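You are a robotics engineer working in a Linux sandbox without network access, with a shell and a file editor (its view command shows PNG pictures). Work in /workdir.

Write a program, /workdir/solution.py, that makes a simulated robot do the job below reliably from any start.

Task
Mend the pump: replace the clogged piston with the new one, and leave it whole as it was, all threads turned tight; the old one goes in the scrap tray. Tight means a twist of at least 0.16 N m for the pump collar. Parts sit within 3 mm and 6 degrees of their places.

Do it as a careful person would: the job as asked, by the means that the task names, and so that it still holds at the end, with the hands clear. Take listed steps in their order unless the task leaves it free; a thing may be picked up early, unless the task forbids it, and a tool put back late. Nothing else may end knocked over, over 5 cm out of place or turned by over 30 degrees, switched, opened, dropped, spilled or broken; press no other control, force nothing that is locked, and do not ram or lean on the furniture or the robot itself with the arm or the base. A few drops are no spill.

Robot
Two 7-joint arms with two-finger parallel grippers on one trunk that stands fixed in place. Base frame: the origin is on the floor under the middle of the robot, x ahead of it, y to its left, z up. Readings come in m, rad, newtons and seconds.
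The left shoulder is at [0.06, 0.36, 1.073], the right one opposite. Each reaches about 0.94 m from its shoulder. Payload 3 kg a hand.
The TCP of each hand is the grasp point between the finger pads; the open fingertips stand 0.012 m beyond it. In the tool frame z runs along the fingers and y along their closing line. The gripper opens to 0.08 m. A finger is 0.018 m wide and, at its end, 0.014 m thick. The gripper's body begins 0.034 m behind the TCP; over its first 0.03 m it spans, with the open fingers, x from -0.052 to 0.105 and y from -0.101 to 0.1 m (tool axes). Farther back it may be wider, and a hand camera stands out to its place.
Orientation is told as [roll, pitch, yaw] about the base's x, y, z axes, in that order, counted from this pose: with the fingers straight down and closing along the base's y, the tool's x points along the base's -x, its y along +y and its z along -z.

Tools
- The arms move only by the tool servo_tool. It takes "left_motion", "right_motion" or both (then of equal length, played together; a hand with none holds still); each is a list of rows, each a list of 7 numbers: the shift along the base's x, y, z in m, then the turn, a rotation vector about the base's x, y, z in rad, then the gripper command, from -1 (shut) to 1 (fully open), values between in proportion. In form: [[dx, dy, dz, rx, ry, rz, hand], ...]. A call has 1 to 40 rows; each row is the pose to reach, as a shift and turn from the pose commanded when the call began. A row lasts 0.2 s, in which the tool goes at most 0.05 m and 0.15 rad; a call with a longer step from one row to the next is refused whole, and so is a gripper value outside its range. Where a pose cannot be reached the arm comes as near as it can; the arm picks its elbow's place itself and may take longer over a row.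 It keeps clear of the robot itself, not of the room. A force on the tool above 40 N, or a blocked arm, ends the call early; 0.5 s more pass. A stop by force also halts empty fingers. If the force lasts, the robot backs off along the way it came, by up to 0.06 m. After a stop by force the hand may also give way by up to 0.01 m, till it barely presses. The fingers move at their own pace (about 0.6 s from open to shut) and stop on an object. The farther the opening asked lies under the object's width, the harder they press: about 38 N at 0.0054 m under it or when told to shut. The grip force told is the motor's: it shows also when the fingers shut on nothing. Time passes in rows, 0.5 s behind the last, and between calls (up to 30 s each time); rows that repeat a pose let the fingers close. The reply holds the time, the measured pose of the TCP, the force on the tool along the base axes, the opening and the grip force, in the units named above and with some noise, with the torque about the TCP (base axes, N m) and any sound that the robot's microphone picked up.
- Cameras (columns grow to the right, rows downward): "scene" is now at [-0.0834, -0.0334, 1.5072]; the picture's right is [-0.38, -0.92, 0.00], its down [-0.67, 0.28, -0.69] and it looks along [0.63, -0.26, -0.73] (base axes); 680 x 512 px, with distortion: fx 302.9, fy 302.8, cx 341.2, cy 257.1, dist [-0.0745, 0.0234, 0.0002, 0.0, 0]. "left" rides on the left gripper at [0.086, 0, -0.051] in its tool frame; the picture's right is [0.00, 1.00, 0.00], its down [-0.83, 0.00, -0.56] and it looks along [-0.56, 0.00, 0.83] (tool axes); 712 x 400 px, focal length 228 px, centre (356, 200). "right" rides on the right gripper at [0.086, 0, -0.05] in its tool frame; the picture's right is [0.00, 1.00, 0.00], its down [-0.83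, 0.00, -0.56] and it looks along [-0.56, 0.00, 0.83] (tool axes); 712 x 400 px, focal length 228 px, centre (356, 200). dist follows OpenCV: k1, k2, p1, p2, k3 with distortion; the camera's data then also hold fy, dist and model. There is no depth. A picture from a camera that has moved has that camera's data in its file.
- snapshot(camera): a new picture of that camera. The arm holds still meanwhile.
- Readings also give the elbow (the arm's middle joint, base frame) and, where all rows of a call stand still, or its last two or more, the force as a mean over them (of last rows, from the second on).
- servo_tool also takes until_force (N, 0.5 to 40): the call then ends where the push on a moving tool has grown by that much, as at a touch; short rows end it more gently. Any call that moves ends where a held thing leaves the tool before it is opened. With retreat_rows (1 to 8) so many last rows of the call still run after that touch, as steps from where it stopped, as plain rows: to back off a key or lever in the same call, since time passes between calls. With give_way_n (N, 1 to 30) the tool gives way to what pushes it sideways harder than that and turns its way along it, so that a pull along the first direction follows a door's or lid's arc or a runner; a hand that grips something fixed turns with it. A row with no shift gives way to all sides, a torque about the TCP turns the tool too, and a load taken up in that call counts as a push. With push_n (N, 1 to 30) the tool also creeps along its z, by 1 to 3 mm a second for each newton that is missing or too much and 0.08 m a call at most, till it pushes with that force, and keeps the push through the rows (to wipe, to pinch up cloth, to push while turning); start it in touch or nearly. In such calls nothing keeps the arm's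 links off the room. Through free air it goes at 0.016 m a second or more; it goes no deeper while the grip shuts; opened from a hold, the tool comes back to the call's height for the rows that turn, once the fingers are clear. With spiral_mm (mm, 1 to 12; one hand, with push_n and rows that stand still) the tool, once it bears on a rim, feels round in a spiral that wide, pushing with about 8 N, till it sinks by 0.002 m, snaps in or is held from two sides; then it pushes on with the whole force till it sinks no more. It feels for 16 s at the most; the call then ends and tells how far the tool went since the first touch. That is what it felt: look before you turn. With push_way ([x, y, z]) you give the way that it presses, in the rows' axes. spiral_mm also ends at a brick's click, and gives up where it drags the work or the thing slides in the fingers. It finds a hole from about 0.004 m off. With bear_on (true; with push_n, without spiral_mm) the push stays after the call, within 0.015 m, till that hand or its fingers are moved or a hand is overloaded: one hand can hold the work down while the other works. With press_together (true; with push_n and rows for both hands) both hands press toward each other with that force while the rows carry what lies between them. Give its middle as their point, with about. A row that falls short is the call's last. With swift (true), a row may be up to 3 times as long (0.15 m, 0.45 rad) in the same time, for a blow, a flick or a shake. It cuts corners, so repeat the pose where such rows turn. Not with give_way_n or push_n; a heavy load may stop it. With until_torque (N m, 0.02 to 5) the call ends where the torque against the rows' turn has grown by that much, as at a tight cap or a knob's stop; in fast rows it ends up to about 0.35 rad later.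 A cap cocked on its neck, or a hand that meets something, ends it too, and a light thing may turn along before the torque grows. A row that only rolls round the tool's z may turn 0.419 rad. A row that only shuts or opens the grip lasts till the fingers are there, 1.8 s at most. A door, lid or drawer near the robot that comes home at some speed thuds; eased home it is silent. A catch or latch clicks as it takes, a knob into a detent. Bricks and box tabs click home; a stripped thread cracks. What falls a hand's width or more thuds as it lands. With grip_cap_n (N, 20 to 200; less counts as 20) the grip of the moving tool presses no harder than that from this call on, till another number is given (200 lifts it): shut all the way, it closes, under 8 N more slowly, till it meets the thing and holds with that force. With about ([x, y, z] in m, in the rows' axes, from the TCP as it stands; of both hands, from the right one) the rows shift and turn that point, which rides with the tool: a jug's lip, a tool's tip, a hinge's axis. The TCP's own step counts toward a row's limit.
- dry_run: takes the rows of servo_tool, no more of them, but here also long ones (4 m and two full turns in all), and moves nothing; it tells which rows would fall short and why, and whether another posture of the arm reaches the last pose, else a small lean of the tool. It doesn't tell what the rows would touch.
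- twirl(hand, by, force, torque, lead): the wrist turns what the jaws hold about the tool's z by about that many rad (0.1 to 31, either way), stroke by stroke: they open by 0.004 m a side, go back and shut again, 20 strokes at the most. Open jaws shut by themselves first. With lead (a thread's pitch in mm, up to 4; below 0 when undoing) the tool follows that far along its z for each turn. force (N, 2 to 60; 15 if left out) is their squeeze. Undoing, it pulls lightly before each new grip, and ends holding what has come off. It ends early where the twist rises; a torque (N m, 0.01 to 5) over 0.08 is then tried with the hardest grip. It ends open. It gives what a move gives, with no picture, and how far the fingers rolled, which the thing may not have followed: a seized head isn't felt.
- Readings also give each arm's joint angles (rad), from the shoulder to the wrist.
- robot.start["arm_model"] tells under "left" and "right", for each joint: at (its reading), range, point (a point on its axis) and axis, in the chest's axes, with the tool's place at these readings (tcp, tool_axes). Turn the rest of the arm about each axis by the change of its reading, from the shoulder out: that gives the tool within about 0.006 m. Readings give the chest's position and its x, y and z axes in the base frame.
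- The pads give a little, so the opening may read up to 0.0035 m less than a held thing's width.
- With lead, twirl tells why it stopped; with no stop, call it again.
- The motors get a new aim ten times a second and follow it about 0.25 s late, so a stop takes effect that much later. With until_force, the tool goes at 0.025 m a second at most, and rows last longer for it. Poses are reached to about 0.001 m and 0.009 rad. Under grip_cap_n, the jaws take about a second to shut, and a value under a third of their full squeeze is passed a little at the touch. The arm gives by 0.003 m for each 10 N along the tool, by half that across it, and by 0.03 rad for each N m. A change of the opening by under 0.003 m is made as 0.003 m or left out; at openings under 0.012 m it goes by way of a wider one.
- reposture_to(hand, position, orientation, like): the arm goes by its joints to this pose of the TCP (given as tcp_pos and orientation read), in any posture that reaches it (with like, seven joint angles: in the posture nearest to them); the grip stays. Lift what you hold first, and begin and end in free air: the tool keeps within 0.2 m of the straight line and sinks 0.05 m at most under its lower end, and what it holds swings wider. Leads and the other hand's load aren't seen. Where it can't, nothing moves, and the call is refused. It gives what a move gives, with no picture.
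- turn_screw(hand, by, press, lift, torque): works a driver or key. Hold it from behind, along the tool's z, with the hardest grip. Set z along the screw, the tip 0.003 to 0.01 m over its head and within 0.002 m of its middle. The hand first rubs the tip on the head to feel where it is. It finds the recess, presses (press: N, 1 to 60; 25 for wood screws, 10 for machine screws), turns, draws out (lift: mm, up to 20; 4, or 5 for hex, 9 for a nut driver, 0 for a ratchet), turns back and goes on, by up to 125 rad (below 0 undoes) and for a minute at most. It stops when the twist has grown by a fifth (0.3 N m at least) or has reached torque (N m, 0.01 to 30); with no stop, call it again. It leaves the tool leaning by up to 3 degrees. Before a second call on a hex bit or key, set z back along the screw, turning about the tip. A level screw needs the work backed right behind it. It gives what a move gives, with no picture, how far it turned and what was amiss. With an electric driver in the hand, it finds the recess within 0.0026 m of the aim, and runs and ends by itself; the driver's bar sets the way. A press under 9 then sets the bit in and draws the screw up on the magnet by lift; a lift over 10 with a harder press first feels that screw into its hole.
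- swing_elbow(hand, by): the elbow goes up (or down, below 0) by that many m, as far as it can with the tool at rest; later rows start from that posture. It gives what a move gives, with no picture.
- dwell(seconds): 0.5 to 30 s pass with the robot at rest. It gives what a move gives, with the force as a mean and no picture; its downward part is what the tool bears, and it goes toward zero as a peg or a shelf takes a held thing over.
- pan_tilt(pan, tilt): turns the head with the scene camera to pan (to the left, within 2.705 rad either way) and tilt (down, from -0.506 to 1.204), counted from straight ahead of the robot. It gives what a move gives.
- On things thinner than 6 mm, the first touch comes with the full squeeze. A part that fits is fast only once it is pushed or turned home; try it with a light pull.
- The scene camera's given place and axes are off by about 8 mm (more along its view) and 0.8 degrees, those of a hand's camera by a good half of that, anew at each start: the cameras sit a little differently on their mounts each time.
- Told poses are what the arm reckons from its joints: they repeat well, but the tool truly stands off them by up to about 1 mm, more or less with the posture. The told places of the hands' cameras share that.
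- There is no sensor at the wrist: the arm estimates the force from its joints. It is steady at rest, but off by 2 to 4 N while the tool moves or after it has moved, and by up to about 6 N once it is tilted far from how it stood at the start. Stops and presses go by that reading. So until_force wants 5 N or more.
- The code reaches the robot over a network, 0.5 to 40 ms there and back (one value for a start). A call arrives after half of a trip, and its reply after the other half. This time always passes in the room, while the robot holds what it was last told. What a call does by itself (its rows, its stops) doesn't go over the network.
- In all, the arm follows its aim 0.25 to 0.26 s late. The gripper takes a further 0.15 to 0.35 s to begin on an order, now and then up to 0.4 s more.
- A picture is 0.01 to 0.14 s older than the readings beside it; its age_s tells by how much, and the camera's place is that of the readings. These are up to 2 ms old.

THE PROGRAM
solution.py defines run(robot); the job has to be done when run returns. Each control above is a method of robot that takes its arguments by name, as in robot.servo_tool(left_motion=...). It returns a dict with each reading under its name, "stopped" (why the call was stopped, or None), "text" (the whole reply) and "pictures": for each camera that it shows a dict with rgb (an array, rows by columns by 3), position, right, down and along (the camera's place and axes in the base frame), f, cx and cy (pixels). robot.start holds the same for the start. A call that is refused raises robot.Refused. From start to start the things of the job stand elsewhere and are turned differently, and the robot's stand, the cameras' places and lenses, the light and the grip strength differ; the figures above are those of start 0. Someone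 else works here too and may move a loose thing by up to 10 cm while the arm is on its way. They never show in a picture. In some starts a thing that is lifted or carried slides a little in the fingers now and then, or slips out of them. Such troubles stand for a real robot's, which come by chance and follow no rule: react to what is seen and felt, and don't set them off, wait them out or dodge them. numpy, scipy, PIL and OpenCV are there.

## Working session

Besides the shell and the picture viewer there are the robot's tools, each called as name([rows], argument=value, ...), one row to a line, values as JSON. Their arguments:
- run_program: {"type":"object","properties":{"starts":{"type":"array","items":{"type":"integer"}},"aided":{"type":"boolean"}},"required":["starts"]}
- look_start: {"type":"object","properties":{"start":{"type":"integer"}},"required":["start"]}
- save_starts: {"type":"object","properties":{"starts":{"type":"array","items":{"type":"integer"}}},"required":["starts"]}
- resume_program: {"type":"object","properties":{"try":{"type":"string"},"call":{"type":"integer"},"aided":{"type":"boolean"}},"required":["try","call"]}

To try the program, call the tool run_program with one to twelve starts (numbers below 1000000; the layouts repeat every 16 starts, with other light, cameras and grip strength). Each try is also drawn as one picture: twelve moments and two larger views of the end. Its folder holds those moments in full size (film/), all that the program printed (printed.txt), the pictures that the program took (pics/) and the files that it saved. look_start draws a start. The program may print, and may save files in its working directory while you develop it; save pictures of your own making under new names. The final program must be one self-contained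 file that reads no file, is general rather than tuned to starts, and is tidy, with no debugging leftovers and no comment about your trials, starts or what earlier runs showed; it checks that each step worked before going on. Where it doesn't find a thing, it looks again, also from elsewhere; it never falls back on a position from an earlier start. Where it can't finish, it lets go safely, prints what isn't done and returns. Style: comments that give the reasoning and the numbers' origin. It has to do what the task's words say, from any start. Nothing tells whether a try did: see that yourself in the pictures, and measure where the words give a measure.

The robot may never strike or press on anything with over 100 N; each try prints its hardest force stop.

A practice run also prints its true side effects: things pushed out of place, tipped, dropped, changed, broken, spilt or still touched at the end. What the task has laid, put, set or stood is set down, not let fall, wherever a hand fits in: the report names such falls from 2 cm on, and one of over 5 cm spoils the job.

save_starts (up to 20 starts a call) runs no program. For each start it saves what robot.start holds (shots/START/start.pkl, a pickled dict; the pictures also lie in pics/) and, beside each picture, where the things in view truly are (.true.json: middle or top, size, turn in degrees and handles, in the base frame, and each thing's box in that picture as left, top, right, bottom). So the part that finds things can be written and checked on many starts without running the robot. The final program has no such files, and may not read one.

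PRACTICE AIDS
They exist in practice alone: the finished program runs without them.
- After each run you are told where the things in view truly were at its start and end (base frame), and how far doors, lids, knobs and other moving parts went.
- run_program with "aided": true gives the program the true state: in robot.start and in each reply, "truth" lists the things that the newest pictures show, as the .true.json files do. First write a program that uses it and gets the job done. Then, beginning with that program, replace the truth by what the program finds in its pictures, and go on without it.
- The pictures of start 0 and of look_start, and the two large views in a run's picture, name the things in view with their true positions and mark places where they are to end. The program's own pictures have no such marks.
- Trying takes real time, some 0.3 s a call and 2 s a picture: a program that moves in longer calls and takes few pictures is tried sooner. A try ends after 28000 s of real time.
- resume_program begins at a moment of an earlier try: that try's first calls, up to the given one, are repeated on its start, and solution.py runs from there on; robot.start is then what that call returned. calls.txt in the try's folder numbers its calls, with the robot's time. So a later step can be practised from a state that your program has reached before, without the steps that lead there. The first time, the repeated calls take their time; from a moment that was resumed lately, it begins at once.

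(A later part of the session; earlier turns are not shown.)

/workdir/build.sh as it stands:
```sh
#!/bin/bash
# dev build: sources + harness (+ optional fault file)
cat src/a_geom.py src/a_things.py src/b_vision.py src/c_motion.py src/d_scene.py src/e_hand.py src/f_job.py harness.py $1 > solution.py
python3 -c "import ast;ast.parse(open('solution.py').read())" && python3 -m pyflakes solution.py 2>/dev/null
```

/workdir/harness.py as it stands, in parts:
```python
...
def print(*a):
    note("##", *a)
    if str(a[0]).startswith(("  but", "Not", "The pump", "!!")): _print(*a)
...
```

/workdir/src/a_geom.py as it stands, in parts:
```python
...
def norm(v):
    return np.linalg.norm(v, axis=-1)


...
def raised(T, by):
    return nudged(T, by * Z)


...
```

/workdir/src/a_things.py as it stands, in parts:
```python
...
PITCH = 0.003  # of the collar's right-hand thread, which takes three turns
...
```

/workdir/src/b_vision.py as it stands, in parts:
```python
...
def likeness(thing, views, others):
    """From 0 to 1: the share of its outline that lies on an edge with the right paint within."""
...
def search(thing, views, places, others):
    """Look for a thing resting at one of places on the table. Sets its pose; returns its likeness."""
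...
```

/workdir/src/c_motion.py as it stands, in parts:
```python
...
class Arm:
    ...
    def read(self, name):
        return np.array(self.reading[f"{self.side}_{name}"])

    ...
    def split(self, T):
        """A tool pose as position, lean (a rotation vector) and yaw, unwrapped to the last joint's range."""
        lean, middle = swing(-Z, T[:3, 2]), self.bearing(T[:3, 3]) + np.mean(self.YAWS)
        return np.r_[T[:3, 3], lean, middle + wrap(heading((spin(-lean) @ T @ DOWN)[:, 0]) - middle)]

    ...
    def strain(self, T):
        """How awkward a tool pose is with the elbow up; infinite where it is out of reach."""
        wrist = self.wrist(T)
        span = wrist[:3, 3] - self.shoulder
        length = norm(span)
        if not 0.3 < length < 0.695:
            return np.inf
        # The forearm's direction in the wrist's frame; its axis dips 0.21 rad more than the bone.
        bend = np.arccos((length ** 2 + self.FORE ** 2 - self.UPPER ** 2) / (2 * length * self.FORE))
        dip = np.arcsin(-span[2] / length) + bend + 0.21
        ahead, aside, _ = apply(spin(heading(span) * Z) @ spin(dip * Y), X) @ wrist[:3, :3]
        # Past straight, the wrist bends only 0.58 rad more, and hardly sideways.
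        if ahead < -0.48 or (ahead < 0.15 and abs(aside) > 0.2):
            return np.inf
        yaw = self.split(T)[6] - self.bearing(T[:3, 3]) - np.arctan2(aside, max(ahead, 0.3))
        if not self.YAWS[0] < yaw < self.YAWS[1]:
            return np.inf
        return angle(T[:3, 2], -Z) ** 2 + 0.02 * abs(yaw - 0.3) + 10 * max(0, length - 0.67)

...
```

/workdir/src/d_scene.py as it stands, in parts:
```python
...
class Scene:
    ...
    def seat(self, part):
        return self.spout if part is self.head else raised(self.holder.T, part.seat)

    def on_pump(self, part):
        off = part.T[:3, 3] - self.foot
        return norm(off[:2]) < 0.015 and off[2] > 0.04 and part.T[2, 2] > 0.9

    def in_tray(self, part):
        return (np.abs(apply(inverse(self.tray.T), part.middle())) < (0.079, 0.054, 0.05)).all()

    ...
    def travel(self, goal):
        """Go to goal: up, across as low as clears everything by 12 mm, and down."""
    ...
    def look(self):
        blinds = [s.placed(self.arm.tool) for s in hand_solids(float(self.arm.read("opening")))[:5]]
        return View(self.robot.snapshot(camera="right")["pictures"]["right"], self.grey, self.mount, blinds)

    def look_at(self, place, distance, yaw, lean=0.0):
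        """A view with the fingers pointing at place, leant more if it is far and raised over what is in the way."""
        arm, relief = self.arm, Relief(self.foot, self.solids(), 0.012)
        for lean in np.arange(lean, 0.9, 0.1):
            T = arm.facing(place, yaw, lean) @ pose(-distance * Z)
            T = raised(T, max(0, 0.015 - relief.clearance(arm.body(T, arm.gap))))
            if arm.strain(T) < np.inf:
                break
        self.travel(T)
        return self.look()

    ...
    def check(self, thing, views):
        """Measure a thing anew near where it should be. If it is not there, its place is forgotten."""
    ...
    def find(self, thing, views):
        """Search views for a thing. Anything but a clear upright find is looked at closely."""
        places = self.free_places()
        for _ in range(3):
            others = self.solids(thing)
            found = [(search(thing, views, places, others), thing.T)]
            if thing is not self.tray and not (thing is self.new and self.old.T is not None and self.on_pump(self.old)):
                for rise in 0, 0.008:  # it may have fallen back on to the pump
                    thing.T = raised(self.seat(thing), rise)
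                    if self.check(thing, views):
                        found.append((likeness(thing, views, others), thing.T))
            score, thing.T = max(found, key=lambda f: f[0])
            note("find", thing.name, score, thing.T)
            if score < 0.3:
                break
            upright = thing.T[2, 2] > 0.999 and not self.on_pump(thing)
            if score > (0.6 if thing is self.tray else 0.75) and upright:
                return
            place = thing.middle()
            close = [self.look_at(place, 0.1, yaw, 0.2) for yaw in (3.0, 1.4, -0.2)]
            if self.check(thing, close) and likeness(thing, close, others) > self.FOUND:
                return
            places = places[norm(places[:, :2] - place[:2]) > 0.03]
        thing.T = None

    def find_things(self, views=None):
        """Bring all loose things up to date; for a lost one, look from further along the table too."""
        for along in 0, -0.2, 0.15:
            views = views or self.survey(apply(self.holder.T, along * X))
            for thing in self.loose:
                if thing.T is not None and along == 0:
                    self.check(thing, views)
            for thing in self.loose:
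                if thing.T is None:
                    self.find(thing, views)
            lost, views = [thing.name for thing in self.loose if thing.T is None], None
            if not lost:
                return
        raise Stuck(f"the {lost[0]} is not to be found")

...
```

```bash
cd /workdir; cut -c1-210 runs/016_start0/notes.txt
```

```text
   0.0 p-1 ## find the pump
  13.2 p2  overview 0.63 <750.0 -214.0 740.0 lean 0.0 to 0 x 0.0>
  29.7 p6  pump 0.85 <749.8 -210.7 742.9 lean 0.0 to 0 x 0.0>
  42.9 p9  pump 0.82 <749.9 -210.9 741.9 lean 0.0 to 0 x -0.0> head 0.94 <749.8 -211.1 873.9 lean 0.0 to 0 x -89.9> mount <2.4 1.4 5.4 lean 0.1 to -7 x -0.3>
  42.9 p9  check clogged piston 0.23 <749.8 -210.9 799.9 lean 0.3 to -83 x -0.0> moved [-0.01  0.    0.  ]
  42.9 p9  check collar 0.83 <749.9 -210.9 824.7 lean 0.8 to 76 x -0.0> moved [ 0.02 -0.03 -0.69]
  42.9 p9  check head 0.95 <749.8 -210.7 873.5 lean 0.4 to -22 x -89.8> moved [-0.06  0.31 -0.43]
  42.9 p9  find scrap tray 0.79 <489.2 -211.0 741.8 lean 0.3 to -173 x -0.1>
  42.9 p9  check new piston 0.00 <749.9 -210.9 799.9 lean 0.0 to -72 x -0.0> moved [ 0. -0. -0.]
  42.9 p9  check new piston 0.13 <749.8 -210.4 807.8 lean 7.2 to 92 x -0.9> moved [-0.02  0.55 -0.07]
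  42.9 p9  find new piston 0.90 <852.0 -357.3 741.8 lean 0.1 to -156 x -16.2>
  42.9 p9  check clogged piston 0.23 <749.8 -210.9 799.9 lean 0.3 to -83 x -0.0> moved [-0.01  0.    0.  ]
  42.9 p9  check clogged piston 0.23 <749.8 -210.9 807.9 lean 0.3 to -91 x -0.0> moved [-0.01 -0.02 -0.  ]
  42.9 p9  find clogged piston 0.39 <936.4 -275.4 755.4 lean 99.4 to 140 x -39.7>
  68.0 p12 check clogged piston 0.25 <938.1 -276.3 753.5 lean 99.7 to 140 x -40.1> moved [ 1.66 -0.89 -1.83]
  68.0 p12 check clogged piston 0.23 <749.8 -210.9 799.9 lean 0.3 to -83 x -0.0> moved [-0.01  0.    0.  ]
  68.0 p12 check clogged piston 0.23 <749.8 -210.9 807.9 lean 0.3 to -91 x -0.0> moved [-0.01 -0.02 -0.  ]
  68.0 p12 find clogged piston 0.34 <806.5 -350.6 756.6 lean 99.1 to 62 x -118.1>
  88.0 p15 check clogged piston 0.29 <805.5 -347.0 755.3 lean 98.5 to 59 x -120.1> moved [-1.04  3.59 -1.34]
  88.0 p15 check clogged piston 0.23 <749.8 -210.9 799.9 lean 0.3 to -83 x -0.0> moved [-0.01  0.    0.  ]
  88.0 p15 check clogged piston 0.23 <749.8 -210.9 807.9 lean 0.3 to -91 x -0.0> moved [-0.01 -0.02 -0.  ]
  88.0 p15 find clogged piston 0.34 <858.1 -336.3 757.1 lean 101.5 to 122 x -57.0>
 109.5 p18 check clogged piston 0.24 <859.0 -336.8 753.8 lean 100.3 to 123 x -56.4> moved [ 0.81 -0.48 -3.33]
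 115.7 p19 > right hand out of reach, approached as far as the arm can: row 12 (row 12: the arm would meet the robot's body; short by 0.012 m and 0.07 rad)
 119.1 p19 > right hand out of reach, approached as far as the arm can: row 1 (row 1: joint 4 at its end (1 is at the shoulder); short by 0.024 m and 0.087 rad)
 129.2 p22 check clogged piston 0.51 <749.8 -210.8 799.9 lean 0.1 to 31 x -0.0> moved [-0.01  0.08 -0.  ]
 129.2 p22 check clogged piston 0.59 <749.8 -210.8 807.9 lean 0.2 to 4 x -0.0> moved [-0.    0.13 -0.  ]
 129.2 p22 find clogged piston 0.59 <749.8 -210.8 807.9 lean 0.2 to 4 x -0.0>
 143.9 p25 check clogged piston 0.84 <749.7 -210.8 807.9 lean 1.6 to -169 x -0.0> moved [-0.16 -0.05 -0.02]
 143.9 p25 ## take the head off
 143.9 p25 plan cost 0.64 [array([ 0.75, -0.21,  0.89,  0.  ,  0.01, -0.  ,  1.57]), array([ 0.75, -0.21,  0.89,  0.  ,  0.01, -0.  ,  1.57])]
 149.7 p26 check head 0.93 <749.6 -211.4 874.4 lean 0.1 to 167 x -90.0> moved [-0.11 -0.69  0.94]
 152.7 p26 > heard: pop
 156.2 p26 ## put the head by
 156.2 p26 plan cost 0.00 [array([ 0.68, -0.32,  0.76,  0.  ,  0.  ,  0.  ,  0.52])]
 161.5 p27 held head [0.71 0.66 0.65 0.66 0.4  0.66] [-0.45 -0.39  0.63] [-0.17  0.04 -0.25]
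 164.5 p27 lowered [ 0.17  0.16 -0.23] [-2.1  0.4  1.7]
 167.4 p28 check head 0.92 <680.1 -316.0 741.8 lean 0.0 to 5 x -150.0> moved [ 0.11 -0.26 -0.06]
 167.4 p28 ## unscrew the collar
 172.2 p29 check collar 0.85 <749.8 -211.0 824.8 lean 0.5 to 81 x -0.0> moved [-0.09 -0.11  0.06]
 176.6 p29 palm -2.30
 187.5 p29 pull 0.00
 199.5 p29 pull 0.00
 211.3 p29 pull 0.00
 223.5 p29 pull 3.50
 227.0 p29 ## put the collar by
 227.0 p29 plan cost 0.05 [array([ 0.63, -0.26,  0.76,  0.  ,  0.  ,  0.  ,  2.88])]
 231.5 p30 held collar [0.85 0.8  0.8  0.8  0.31 0.45] [ 0.12  0.77 -2.16] [ 0.2  -0.01 -0.  ]
 234.4 p30 lowered [ 0.58 -0.2  -0.74] [-3.1 -0.7  1.4]
 237.3 p31 check collar 0.83 <630.4 -261.0 740.5 lean 0.1 to 145 x 165.0> moved [-0.05  0.07 -1.39]
 237.3 p31 ## put the clogged piston in the tray
 237.3 p31 plan cost 0.02 [array([ 0.75, -0.21,  0.87,  0.01, -0.03,  0.  ,  0.52]), array([ 0.49, -0.21,  0.81,  0.  ,  0.  ,  0.  ,  0.52])]
 247.0 p32 check clogged piston 0.94 <749.6 -211.1 807.2 lean 5.7 to -152 x 30.3> moved [-0.07 -0.25 -0.67]
 253.0 p32 plan cost 0.00 [array([ 0.49, -0.21,  0.81,  0.  ,  0.  ,  0.  ,  0.52])]
 257.9 p33 held clogged piston [0.66 0.69 0.61 0.4  0.68 0.55] [-4.04 -0.53  9.72] [-0.14  4.16  0.01]
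 257.9 p33 plan cost 0.07 [array([ 0.48, -0.21,  0.82,  0.03, -0.06,  0.  ,  0.52])]
 261.1 p34 held clogged piston [0.75 0.7  0.69 0.7  0.7  0.58] [-0.41 -0.12  0.5 ] [0.03 0.21 0.01]
 261.1 p35 check scrap tray 0.77 <489.3 -211.0 742.6 lean 0.1 to -131 x 0.1> moved [0.08 0.07 0.74]
 264.5 p35 lowered [ 0.1  -0.47  0.1 ] [-1.6 -0.6  1.6]
 267.4 p36 check clogged piston 0.83 <489.1 -211.6 745.8 lean 0.1 to -146 x 29.9> moved [-0.2  -0.14 -0.06]
 267.4 p36 ## put the new piston in
 267.4 p36 plan cost 0.24 [array([ 0.85, -0.36,  0.8 , -0.  , -0.15,  0.  ,  3.12]), array([ 0.75, -0.21,  0.86, -0.07,  0.13,  0.  ,  0.52])]
 273.9 p37 check new piston 0.83 <850.4 -356.5 741.8 lean 0.0 to 177 x 178.7> moved [-1.56  0.82 -0.03]
 280.1 p37 plan cost 0.02 [array([ 0.75, -0.21,  0.86, -0.07,  0.13,  0.  ,  0.52])]
 288.7 p38 held new piston [0.65 0.6  0.6  0.6  0.17 0.59] [ 1.54 -0.46  0.32] [ 0.16 -0.96  0.03]
 294.3 p38 lowered [ 1.02 -0.28  0.04] [-1.2 -0.8  0.1]
 297.2 p39 check new piston 0.96 <750.5 -211.1 799.6 lean 1.1 to -146 x 29.7> moved [-0.12  0.02 -0.31]
 297.2 p39 ## put the collar on
 297.2 p39 plan cost 0.05 [array([ 0.63, -0.26,  0.76, -0.  , -0.  ,  0.  ,  2.88]), array([ 0.75, -0.21,  0.85,  0.  ,  0.  ,  0.  ,  0.52])]
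 304.8 p40 check collar 0.80 <630.1 -260.6 740.1 lean 0.1 to 148 x 165.0> moved [-0.29  0.36 -0.42]
 311.3 p40 plan cost 0.00 [array([ 0.75, -0.21,  0.85,  0.  ,  0.  ,  0.  ,  0.52])]
 318.6 p41 held collar [0.72 0.67 0.66 0.67 0.41 0.48] [ 1.31 -0.9  -1.53] [-0.07  0.08  0.  ]
 325.1 p41 lowered [-0.04 -0.33  0.13] [-2.3  0.   2.3]
 328.0 p42 check collar 0.82 <749.6 -211.2 833.4 lean 0.7 to 36 x 29.8> moved [-0.22 -0.05 -1.15]
 328.0 p42 ## tighten the collar
 332.7 p43 check collar 0.85 <749.5 -210.9 833.9 lean 0.5 to -57 x 29.8> moved [-0.05  0.31  0.56]
 336.8 p43 palm -2.30
 363.2 p43 > fingers rolled: 6.004
 387.9 p43 > fingers rolled: 3.403
 410.1 p43 proof True [-0.36 -0.24  0.24]
 412.7 p44 check collar 0.82 <749.7 -211.0 824.3 lean 0.5 to -99 x -0.0> moved [-0.11 -0.09 -1.15]
 412.7 p44 home collar [-0.11 -0.09 -1.15] 0.46
 412.7 p44 ## press the head on
 412.7 p44 plan cost 0.32 [array([ 0.68, -0.32,  0.76, -0.  ,  0.  ,  0.  ,  0.52]), array([ 0.75, -0.21,  0.89,  0.  ,  0.  ,  0.  ,  1.57])]
 418.8 p45 check head 0.88 <680.1 -315.9 741.6 lean 0.0 to 26 x -149.9> moved [-0.05  0.06 -0.28]
 425.5 p45 plan cost 0.32 [array([ 0.75, -0.21,  0.89,  0.  ,  0.  ,  0.  ,  1.57])]
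 430.8 p46 held head [0.73 0.69 0.65 0.69 0.28 0.69] [ 0.59  0.23 -0.06] [ 0.07 -0.03  0.19]
 434.0 p46 lowered [0.38 0.53 0.95] [-0.7  1.   2.1]
 434.0 p46 > heard: snap
 436.0 p46 pressed True [ 0.58  0.83 -0.35] [2.9 5.6 1.7]
 438.9 p47 check head 0.91 <749.9 -211.3 874.0 lean 0.3 to 130 x -89.8> moved [ 0.05 -0.08  0.46]
 438.9 p47 home head [0.21 0.09 0.11] 0.31
 438.9 p47 ## look the work over
 458.4 p51 check scrap tray 0.80 <489.4 -210.9 742.0 lean 0.4 to -158 x -0.1> moved [ 0.05  0.08 -0.55]
 458.4 p51 check new piston 0.21 <750.5 -211.1 799.6 lean 1.1 to -163 x 29.7> moved [-0.02  0.05 -0.  ]
 458.4 p51 check clogged piston 0.79 <487.9 -211.4 745.6 lean 0.1 to -137 x 29.9> moved [-1.22  0.25 -0.15]
 458.4 p51 check collar 0.86 <749.9 -210.8 824.6 lean 0.4 to 19 x -0.0> moved [0.13 0.21 0.31]
 458.4 p51 check head 0.95 <749.8 -210.7 873.3 lean 0.3 to -41 x -89.6> moved [-0.09  0.56 -0.72]
 458.4 p51 check new piston 0.14 <749.9 -210.9 799.9 lean 0.3 to -64 x -0.0> moved [ 0.01 -0.03 -0.  ]
 458.4 p51 check new piston 0.16 <749.9 -211.0 807.9 lean 0.3 to -71 x -0.0> moved [ 0.02 -0.05 -0.  ]
 458.4 p51 find new piston 0.13 <794.3 -190.6 763.8 lean 99.5 to 113 x -67.2>
 470.2 p52 > right hand out of reach, approached as far as the arm can: row 12 (row 12: the arm would meet the robot's body; short by 0.012 m and 0.07 rad)
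 473.2 p52 > right hand out of reach, approached as far as the arm can: row 1 (row 1: joint 4 at its end (1 is at the shoulder); short by 0.024 m and 0.087 rad)
 482.4 p55 check new piston 0.39 <749.9 -210.9 799.9 lean 0.3 to -22 x -0.0> moved [ 0.04 -0.03 -0.  ]
 482.4 p55 check new piston 0.46 <749.9 -210.9 807.9 lean 0.5 to -17 x -0.0> moved [ 0.06 -0.01 -0.  ]
 482.4 p55 find new piston 0.46 <749.9 -210.9 807.9 lean 0.5 to -17 x -0.0>
 497.3 p58 check new piston 0.51 <749.8 -211.2 807.7 lean 0.2 to -103 x -0.0> moved [-0.13 -0.28 -0.19]
 497.3 p58 check new piston 0.39 <749.9 -210.9 799.9 lean 0.3 to -22 x -0.0> moved [ 0.04 -0.03 -0.  ]
 497.3 p58 check new piston 0.46 <749.9 -210.9 807.9 lean 0.5 to -17 x -0.0> moved [ 0.06 -0.01 -0.  ]
 497.3 p58 find new piston 0.46 <749.9 -210.9 807.9 lean 0.5 to -17 x -0.0>
 515.4 p61 check new piston 0.59 <749.8 -211.0 807.8 lean 0.5 to -119 x -0.0> moved [-0.11 -0.09 -0.08]
 515.4 p61 check new piston 0.39 <749.9 -210.9 799.9 lean 0.3 to -22 x -0.0> moved [ 0.04 -0.03 -0.  ]
 515.4 p61 check new piston 0.46 <749.9 -210.9 807.9 lean 0.5 to -17 x -0.0> moved [ 0.06 -0.01 -0.  ]
 515.4 p61 find new piston 0.46 <749.9 -210.9 807.9 lean 0.5 to -17 x -0.0>
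 531.6 p64 check new piston 0.56 <749.9 -211.2 807.9 lean 0.9 to -120 x -0.1> moved [-0.06 -0.29 -0.03]
 548.9 p68 check new piston 0.26 <750.0 -211.0 799.8 lean 0.7 to -142 x -0.0> moved [ 0.12 -0.12 -0.14]
 548.9 p68 check new piston 0.18 <749.9 -211.0 807.8 lean 0.7 to -143 x -0.0> moved [ 0.02 -0.07 -0.07]
 548.9 p68 find new piston 0.07 <819.1 -211.6 747.8 lean 0.0 to 87 x -39.1>
 548.9 p68 ## Not finished, because the new piston is not to be found. Still to do: find the parts, and all after it.
```

```bash
cd /workdir; python3 - <<'E'
p='src/d_scene.py';s=open(p).read()
s=s.replace('''    def in_tray(self, part):''','''    def shut_in(self, thing):
        """A piston under the collar hardly shows, and cannot get out either."""
        return thing in (self.old, self.new) and self.on_pump(thing) and self.on_pump(self.collar)

    def in_tray(self, part):''')
s=s.replace('''        off = part.T[:3, 3] - self.foot
        return norm(off[:2]) < 0.015''','''        if part.T is None:
            return False
        off = part.T[:3, 3] - self.foot
        return norm(off[:2]) < 0.015''')
s=s.replace('''            if thing is not self.tray and not (thing is self.new and self.old.T is not None and self.on_pump(self.old)):
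                for rise in 0, 0.008:  # it may have fallen back on to the pump
                    thing.T = raised(self.seat(thing), rise)
                    if self.check(thing, views):
                        found.append((likeness(thing, views, others), thing.T))
''','''            if thing is not self.tray:  # it may have fallen back on to the pump
                thing.T = raised(self.seat(thing), 2.5 * PITCH * (thing is self.collar))
                if not self.shut_in(thing) and self.check(thing, views):
                    found.append((likeness(thing, views, others), thing.T))
''')
s=s.replace("if thing.T is not None and along == 0:","if thing.T is not None and along == 0 and not self.shut_in(thing):")
s=s.replace('''leant more if it is far and raised''','''leant as reach demands and raised''')
s=s.replace("for lean in np.arange(lean, 0.9, 0.1):","for lean in sorted(np.arange(-0.5, 0.9, 0.05), key=lambda other: abs(other - lean)):")
s=s.replace('''            if arm.strain(T) < np.inf:
                break
        self.travel(T)
        return self.look()''','''            if arm.strain(T) < np.inf:
                self.travel(T)
                break
        return self.look()''')
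open(p,'w').write(s)
p='src/c_motion.py';s=open(p).read()
s=s.replace("if not 0.3 < length < 0.695:","if length > 0.695 or norm(span[:2]) < 0.27:  # stretched, or folded against the trunk")
open(p,'w').write(s)
E
./build.sh
cat > nt.py <<'E'
import sys,re,glob
# usage: nt.py run-prefix [regex]
for d in sorted(glob.glob(f'runs/{sys.argv[1]}*')):
    print('==',d)
    try: L=open(d+'/notes.txt').read().split('\n')
    except: continue
    for l in L:
        if len(sys.argv)<3 or re.search(sys.argv[2],l): print(l[:int(sys.argv[3]) if len(sys.argv)>3 else 190])
E
```

```text
(no output)
```

run_program(starts=[1,3,5,8,12,13], aided=true)

```text
start 1: the program ran to its end; ended at 134 s after 87 calls; force stops 0; side effects: none; picture: runs/017_start1/film.png
truly, at the start (base frame, m): new piston middle [0.671, -0.097, 0.782], turned 163.0 degrees; pump collar middle [0.75, -0.01, 0.834], turned 0.0 degrees; pump head middle [0.75, -0.03, 0.884], turned 0.0 degrees; clogged piston middle [0.75, -0.01, 0.84], turned 0.0 degrees; scrap top [0.49, -0.01, 0.744], turned 0.0 degrees; leaflet middle [0.705, 0.401, 0.873], turned 180.0 degrees; leaflet middle [0.729, 0.175, 0.873], turned 3.0 degrees; scrap tray middle [0.49, -0.01, 0.755], turned 0.0 degrees
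truly, at the end (base frame, m): new piston middle [0.671, -0.097, 0.782], turned 163.0 degrees; pump collar middle [0.751, -0.008, 0.863], turned 12.0 degrees; pump head middle [0.541, -0.149, 0.752], turned -30.0 degrees; clogged piston middle [0.75, -0.01, 0.84], turned 0.0 degrees; scrap top [0.49, -0.01, 0.744], turned 0.0 degrees; leaflet middle [0.729, 0.175, 0.873], turned 3.0 degrees; splash guard middle [0.41, 0.542, 0.793], turned 180.0 degrees; splash guard middle [0.41, 0.577, 0.793], turned 180.0 degrees; splash guard middle [0.41, 0.612, 0.793], turned 180.0 degrees; scrap tray middle [0.49, -0.01, 0.755], turned 0.0 degrees; splash guard middle [0.41, 0.647, 0.793], turned 180.0 degrees
Not finished, because there is no room to put the collar by. Still to do: put the collar by, and all after it.

start 3: the program ran to its end; ended at 229 s after 159 calls; force stops 0; side effects: none; picture: runs/017_start3/film.png
truly, at the start (base frame, m): new piston middle [0.855, -0.22, 0.782], turned -111.0 degrees; pump collar middle [0.7, -0.11, 0.834], turned 0.0 degrees; pump head middle [0.7, -0.13, 0.884], turned 0.0 degrees; clogged piston middle [0.7, -0.11, 0.84], turned 0.0 degrees; scrap top [0.44, -0.11, 0.744], turned 0.0 degrees; leaflet middle [0.706, 0.085, 0.873], turned -1.0 degrees; leaflet middle [0.655, 0.301, 0.873], turned -180.0 degrees; scrap tray middle [0.44, -0.11, 0.755], turned 0.0 degrees
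truly, at the end (base frame, m): new piston middle [0.838, -0.127, 0.751], turned 153.0 degrees; pump collar middle [0.595, -0.19, 0.75], turned -154.0 degrees; pump head middle [0.656, -0.248, 0.752], turned -30.0 degrees; clogged piston middle [0.438, -0.112, 0.786], turned 0.0 degrees; scrap top [0.44, -0.11, 0.744], turned 0.0 degrees; leaflet middle [0.706, 0.085, 0.873], turned -1.0 degrees; splash guard middle [0.36, 0.512, 0.793], turned -180.0 degrees; splash guard middle [0.36, 0.478, 0.793], turned -180.0 degrees; splash guard middle [0.36, 0.547, 0.793], turned -180.0 degrees; splash guard middle [0.36, 0.443, 0.793], turned -180.0 degrees
  but: stopped in row 6 (right hand): the held thing left the tool; the commanded pose is now the measured one
Not finished, because the hand finds no way to take the new piston as it lies. Still to do: put the new piston in, and all after it.

start 5: the program ran to its end; ended at 354 s after 232 calls; force stops 0; side effects: none; picture: runs/017_start5/film.png
truly, at the start (base frame, m): new piston middle [0.673, -0.159, 0.782], turned 135.0 degrees; pump collar middle [0.7, -0.06, 0.834], turned 0.0 degrees; pump head middle [0.7, -0.08, 0.884], turned 0.0 degrees; clogged piston middle [0.7, -0.06, 0.84], turned 0.0 degrees; scrap top [0.44, -0.06, 0.744], turned 0.0 degrees; scrap tray middle [0.44, -0.06, 0.755], turned 0.0 degrees; leaflet middle [0.793, 0.095, 0.873], turned 0.0 degrees; leaflet middle [0.655, 0.351, 0.873], turned -180.0 degrees
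truly, at the end (base frame, m): new piston middle [0.7, -0.06, 0.84], turned 121.0 degrees; pump collar middle [0.7, -0.06, 0.834], turned -152.0 degrees; pump head middle [0.7, -0.08, 0.884], turned 0.0 degrees; clogged piston middle [0.438, -0.062, 0.786], turned 15.0 degrees; scrap top [0.44, -0.06, 0.744], turned 0.0 degrees; leaflet middle [0.793, 0.095, 0.873], turned 0.0 degrees; splash guard middle [0.36, 0.493, 0.793], turned -180.0 degrees; splash guard middle [0.36, 0.528, 0.793], turned -180.0 degrees; splash guard middle [0.36, 0.562, 0.793], turned -180.0 degrees; scrap tray middle [0.44, -0.06, 0.755], turned 0.0 degrees; splash guard middle [0.36, 0.597, 0.793], turned -180.0 degrees
The pump is mended and the clogged piston is in the scrap tray.

start 8: the program ran to its end; ended at 424 s after 313 calls; force stops 0; side effects: none; picture: runs/017_start8/film.png
truly, at the start (base frame, m): new piston middle [0.764, -0.144, 0.782], turned -147.0 degrees; pump collar middle [0.7, -0.06, 0.834], turned 0.0 degrees; pump head middle [0.7, -0.08, 0.884], turned 0.0 degrees; clogged piston middle [0.7, -0.06, 0.84], turned 0.0 degrees; scrap top [0.44, -0.06, 0.744], turned 0.0 degrees; leaflet middle [0.701, 0.127, 0.873], turned 3.0 degrees; leaflet middle [0.655, 0.351, 0.873], turned 180.0 degrees; scrap tray middle [0.44, -0.06, 0.755], turned 0.0 degrees
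truly, at the end (base frame, m): new piston middle [0.7, -0.06, 0.84], turned -83.0 degrees; pump collar middle [0.7, -0.06, 0.834], turned -164.0 degrees; pump head middle [0.7, -0.08, 0.884], turned 0.0 degrees; clogged piston middle [0.439, -0.063, 0.786], turned 15.0 degrees; scrap top [0.44, -0.06, 0.744], turned 0.0 degrees; leaflet middle [0.701, 0.127, 0.873], turned 3.0 degrees; splash guard middle [0.36, 0.492, 0.793], turned 180.0 degrees; splash guard middle [0.36, 0.527, 0.793], turned 180.0 degrees; splash guard middle [0.36, 0.562, 0.793], turned 180.0 degrees; scrap tray middle [0.44, -0.06, 0.755], turned 0.0 degrees; splash guard middle [0.36, 0.597, 0.793], turned 180.0 degrees
  but: the collar sits badly in the fingers
  but: the collar sits badly in the fingers
The pump is mended and the clogged piston is in the scrap tray.

start 12: the program ran to its end; ended at 387 s after 271 calls; force stops 0; side effects: none; picture: runs/017_start12/film.png
truly, at the start (base frame, m): new piston middle [0.81, -0.057, 0.782], turned 133.0 degrees; pump collar middle [0.7, -0.01, 0.834], turned 0.0 degrees; pump head middle [0.7, -0.03, 0.884], turned 0.0 degrees; clogged piston middle [0.7, -0.01, 0.84], turned 0.0 degrees; scrap top [0.44, -0.01, 0.744], turned 0.0 degrees; leaflet middle [0.621, 0.176, 0.873], turned 2.0 degrees; leaflet middle [0.655, 0.401, 0.873], turned -180.0 degrees; scrap tray middle [0.44, -0.01, 0.755], turned 0.0 degrees
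truly, at the end (base frame, m): new piston middle [0.7, -0.01, 0.84], turned 53.0 degrees; pump collar middle [0.7, -0.01, 0.834], turned -150.0 degrees; pump head middle [0.7, -0.03, 0.884], turned 0.0 degrees; clogged piston middle [0.439, -0.012, 0.786], turned 19.0 degrees; scrap top [0.44, -0.01, 0.744], turned 0.0 degrees; leaflet middle [0.621, 0.176, 0.873], turned 2.0 degrees; splash guard middle [0.36, 0.543, 0.793], turned -180.0 degrees; splash guard middle [0.36, 0.578, 0.793], turned -180.0 degrees; scrap tray middle [0.44, -0.01, 0.755], turned 0.0 degrees; splash guard middle [0.36, 0.612, 0.793], turned -180.0 degrees; splash guard middle [0.36, 0.647, 0.793], turned -180.0 degrees
  but: something is in the way of the clogged piston
The pump is mended and the clogged piston is in the scrap tray.

start 13: the program ran to its end; ended at 192 s after 131 calls; force stops 0; side effects: none; picture: runs/017_start13/film.png
truly, at the start (base frame, m): new piston middle [0.795, -0.023, 0.756], turned -100.0 degrees; pump collar middle [0.7, -0.01, 0.834], turned 0.0 degrees; pump head middle [0.7, -0.03, 0.884], turned 0.0 degrees; clogged piston middle [0.7, -0.01, 0.84], turned 0.0 degrees; scrap top [0.44, -0.01, 0.744], turned 0.0 degrees; leaflet middle [0.669, 0.182, 0.873], turned -1.0 degrees; scrap tray middle [0.44, -0.01, 0.755], turned 0.0 degrees; leaflet middle [0.655, 0.401, 0.873], turned -180.0 degrees
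truly, at the end (base frame, m): new piston middle [0.795, -0.023, 0.756], turned -100.0 degrees; pump collar middle [0.625, -0.111, 0.75], turned -163.0 degrees; pump head middle [0.69, -0.152, 0.752], turned -30.0 degrees; clogged piston middle [0.438, -0.013, 0.786], turned 15.0 degrees; scrap top [0.44, -0.01, 0.744], turned 0.0 degrees; scrap tray middle [0.44, -0.01, 0.755], turned 0.0 degrees; splash guard middle [0.36, 0.543, 0.793], turned -180.0 degrees; splash guard middle [0.36, 0.578, 0.793], turned -180.0 degrees; leaflet middle [0.669, 0.182, 0.873], turned -1.0 degrees; splash guard middle [0.36, 0.612, 0.793], turned -180.0 degrees; splash guard middle [0.36, 0.647, 0.793], turned -180.0 degrees
Not finished, because the hand finds no way to take the new piston as it lies. Still to do: put the new piston in, and all after it.
```

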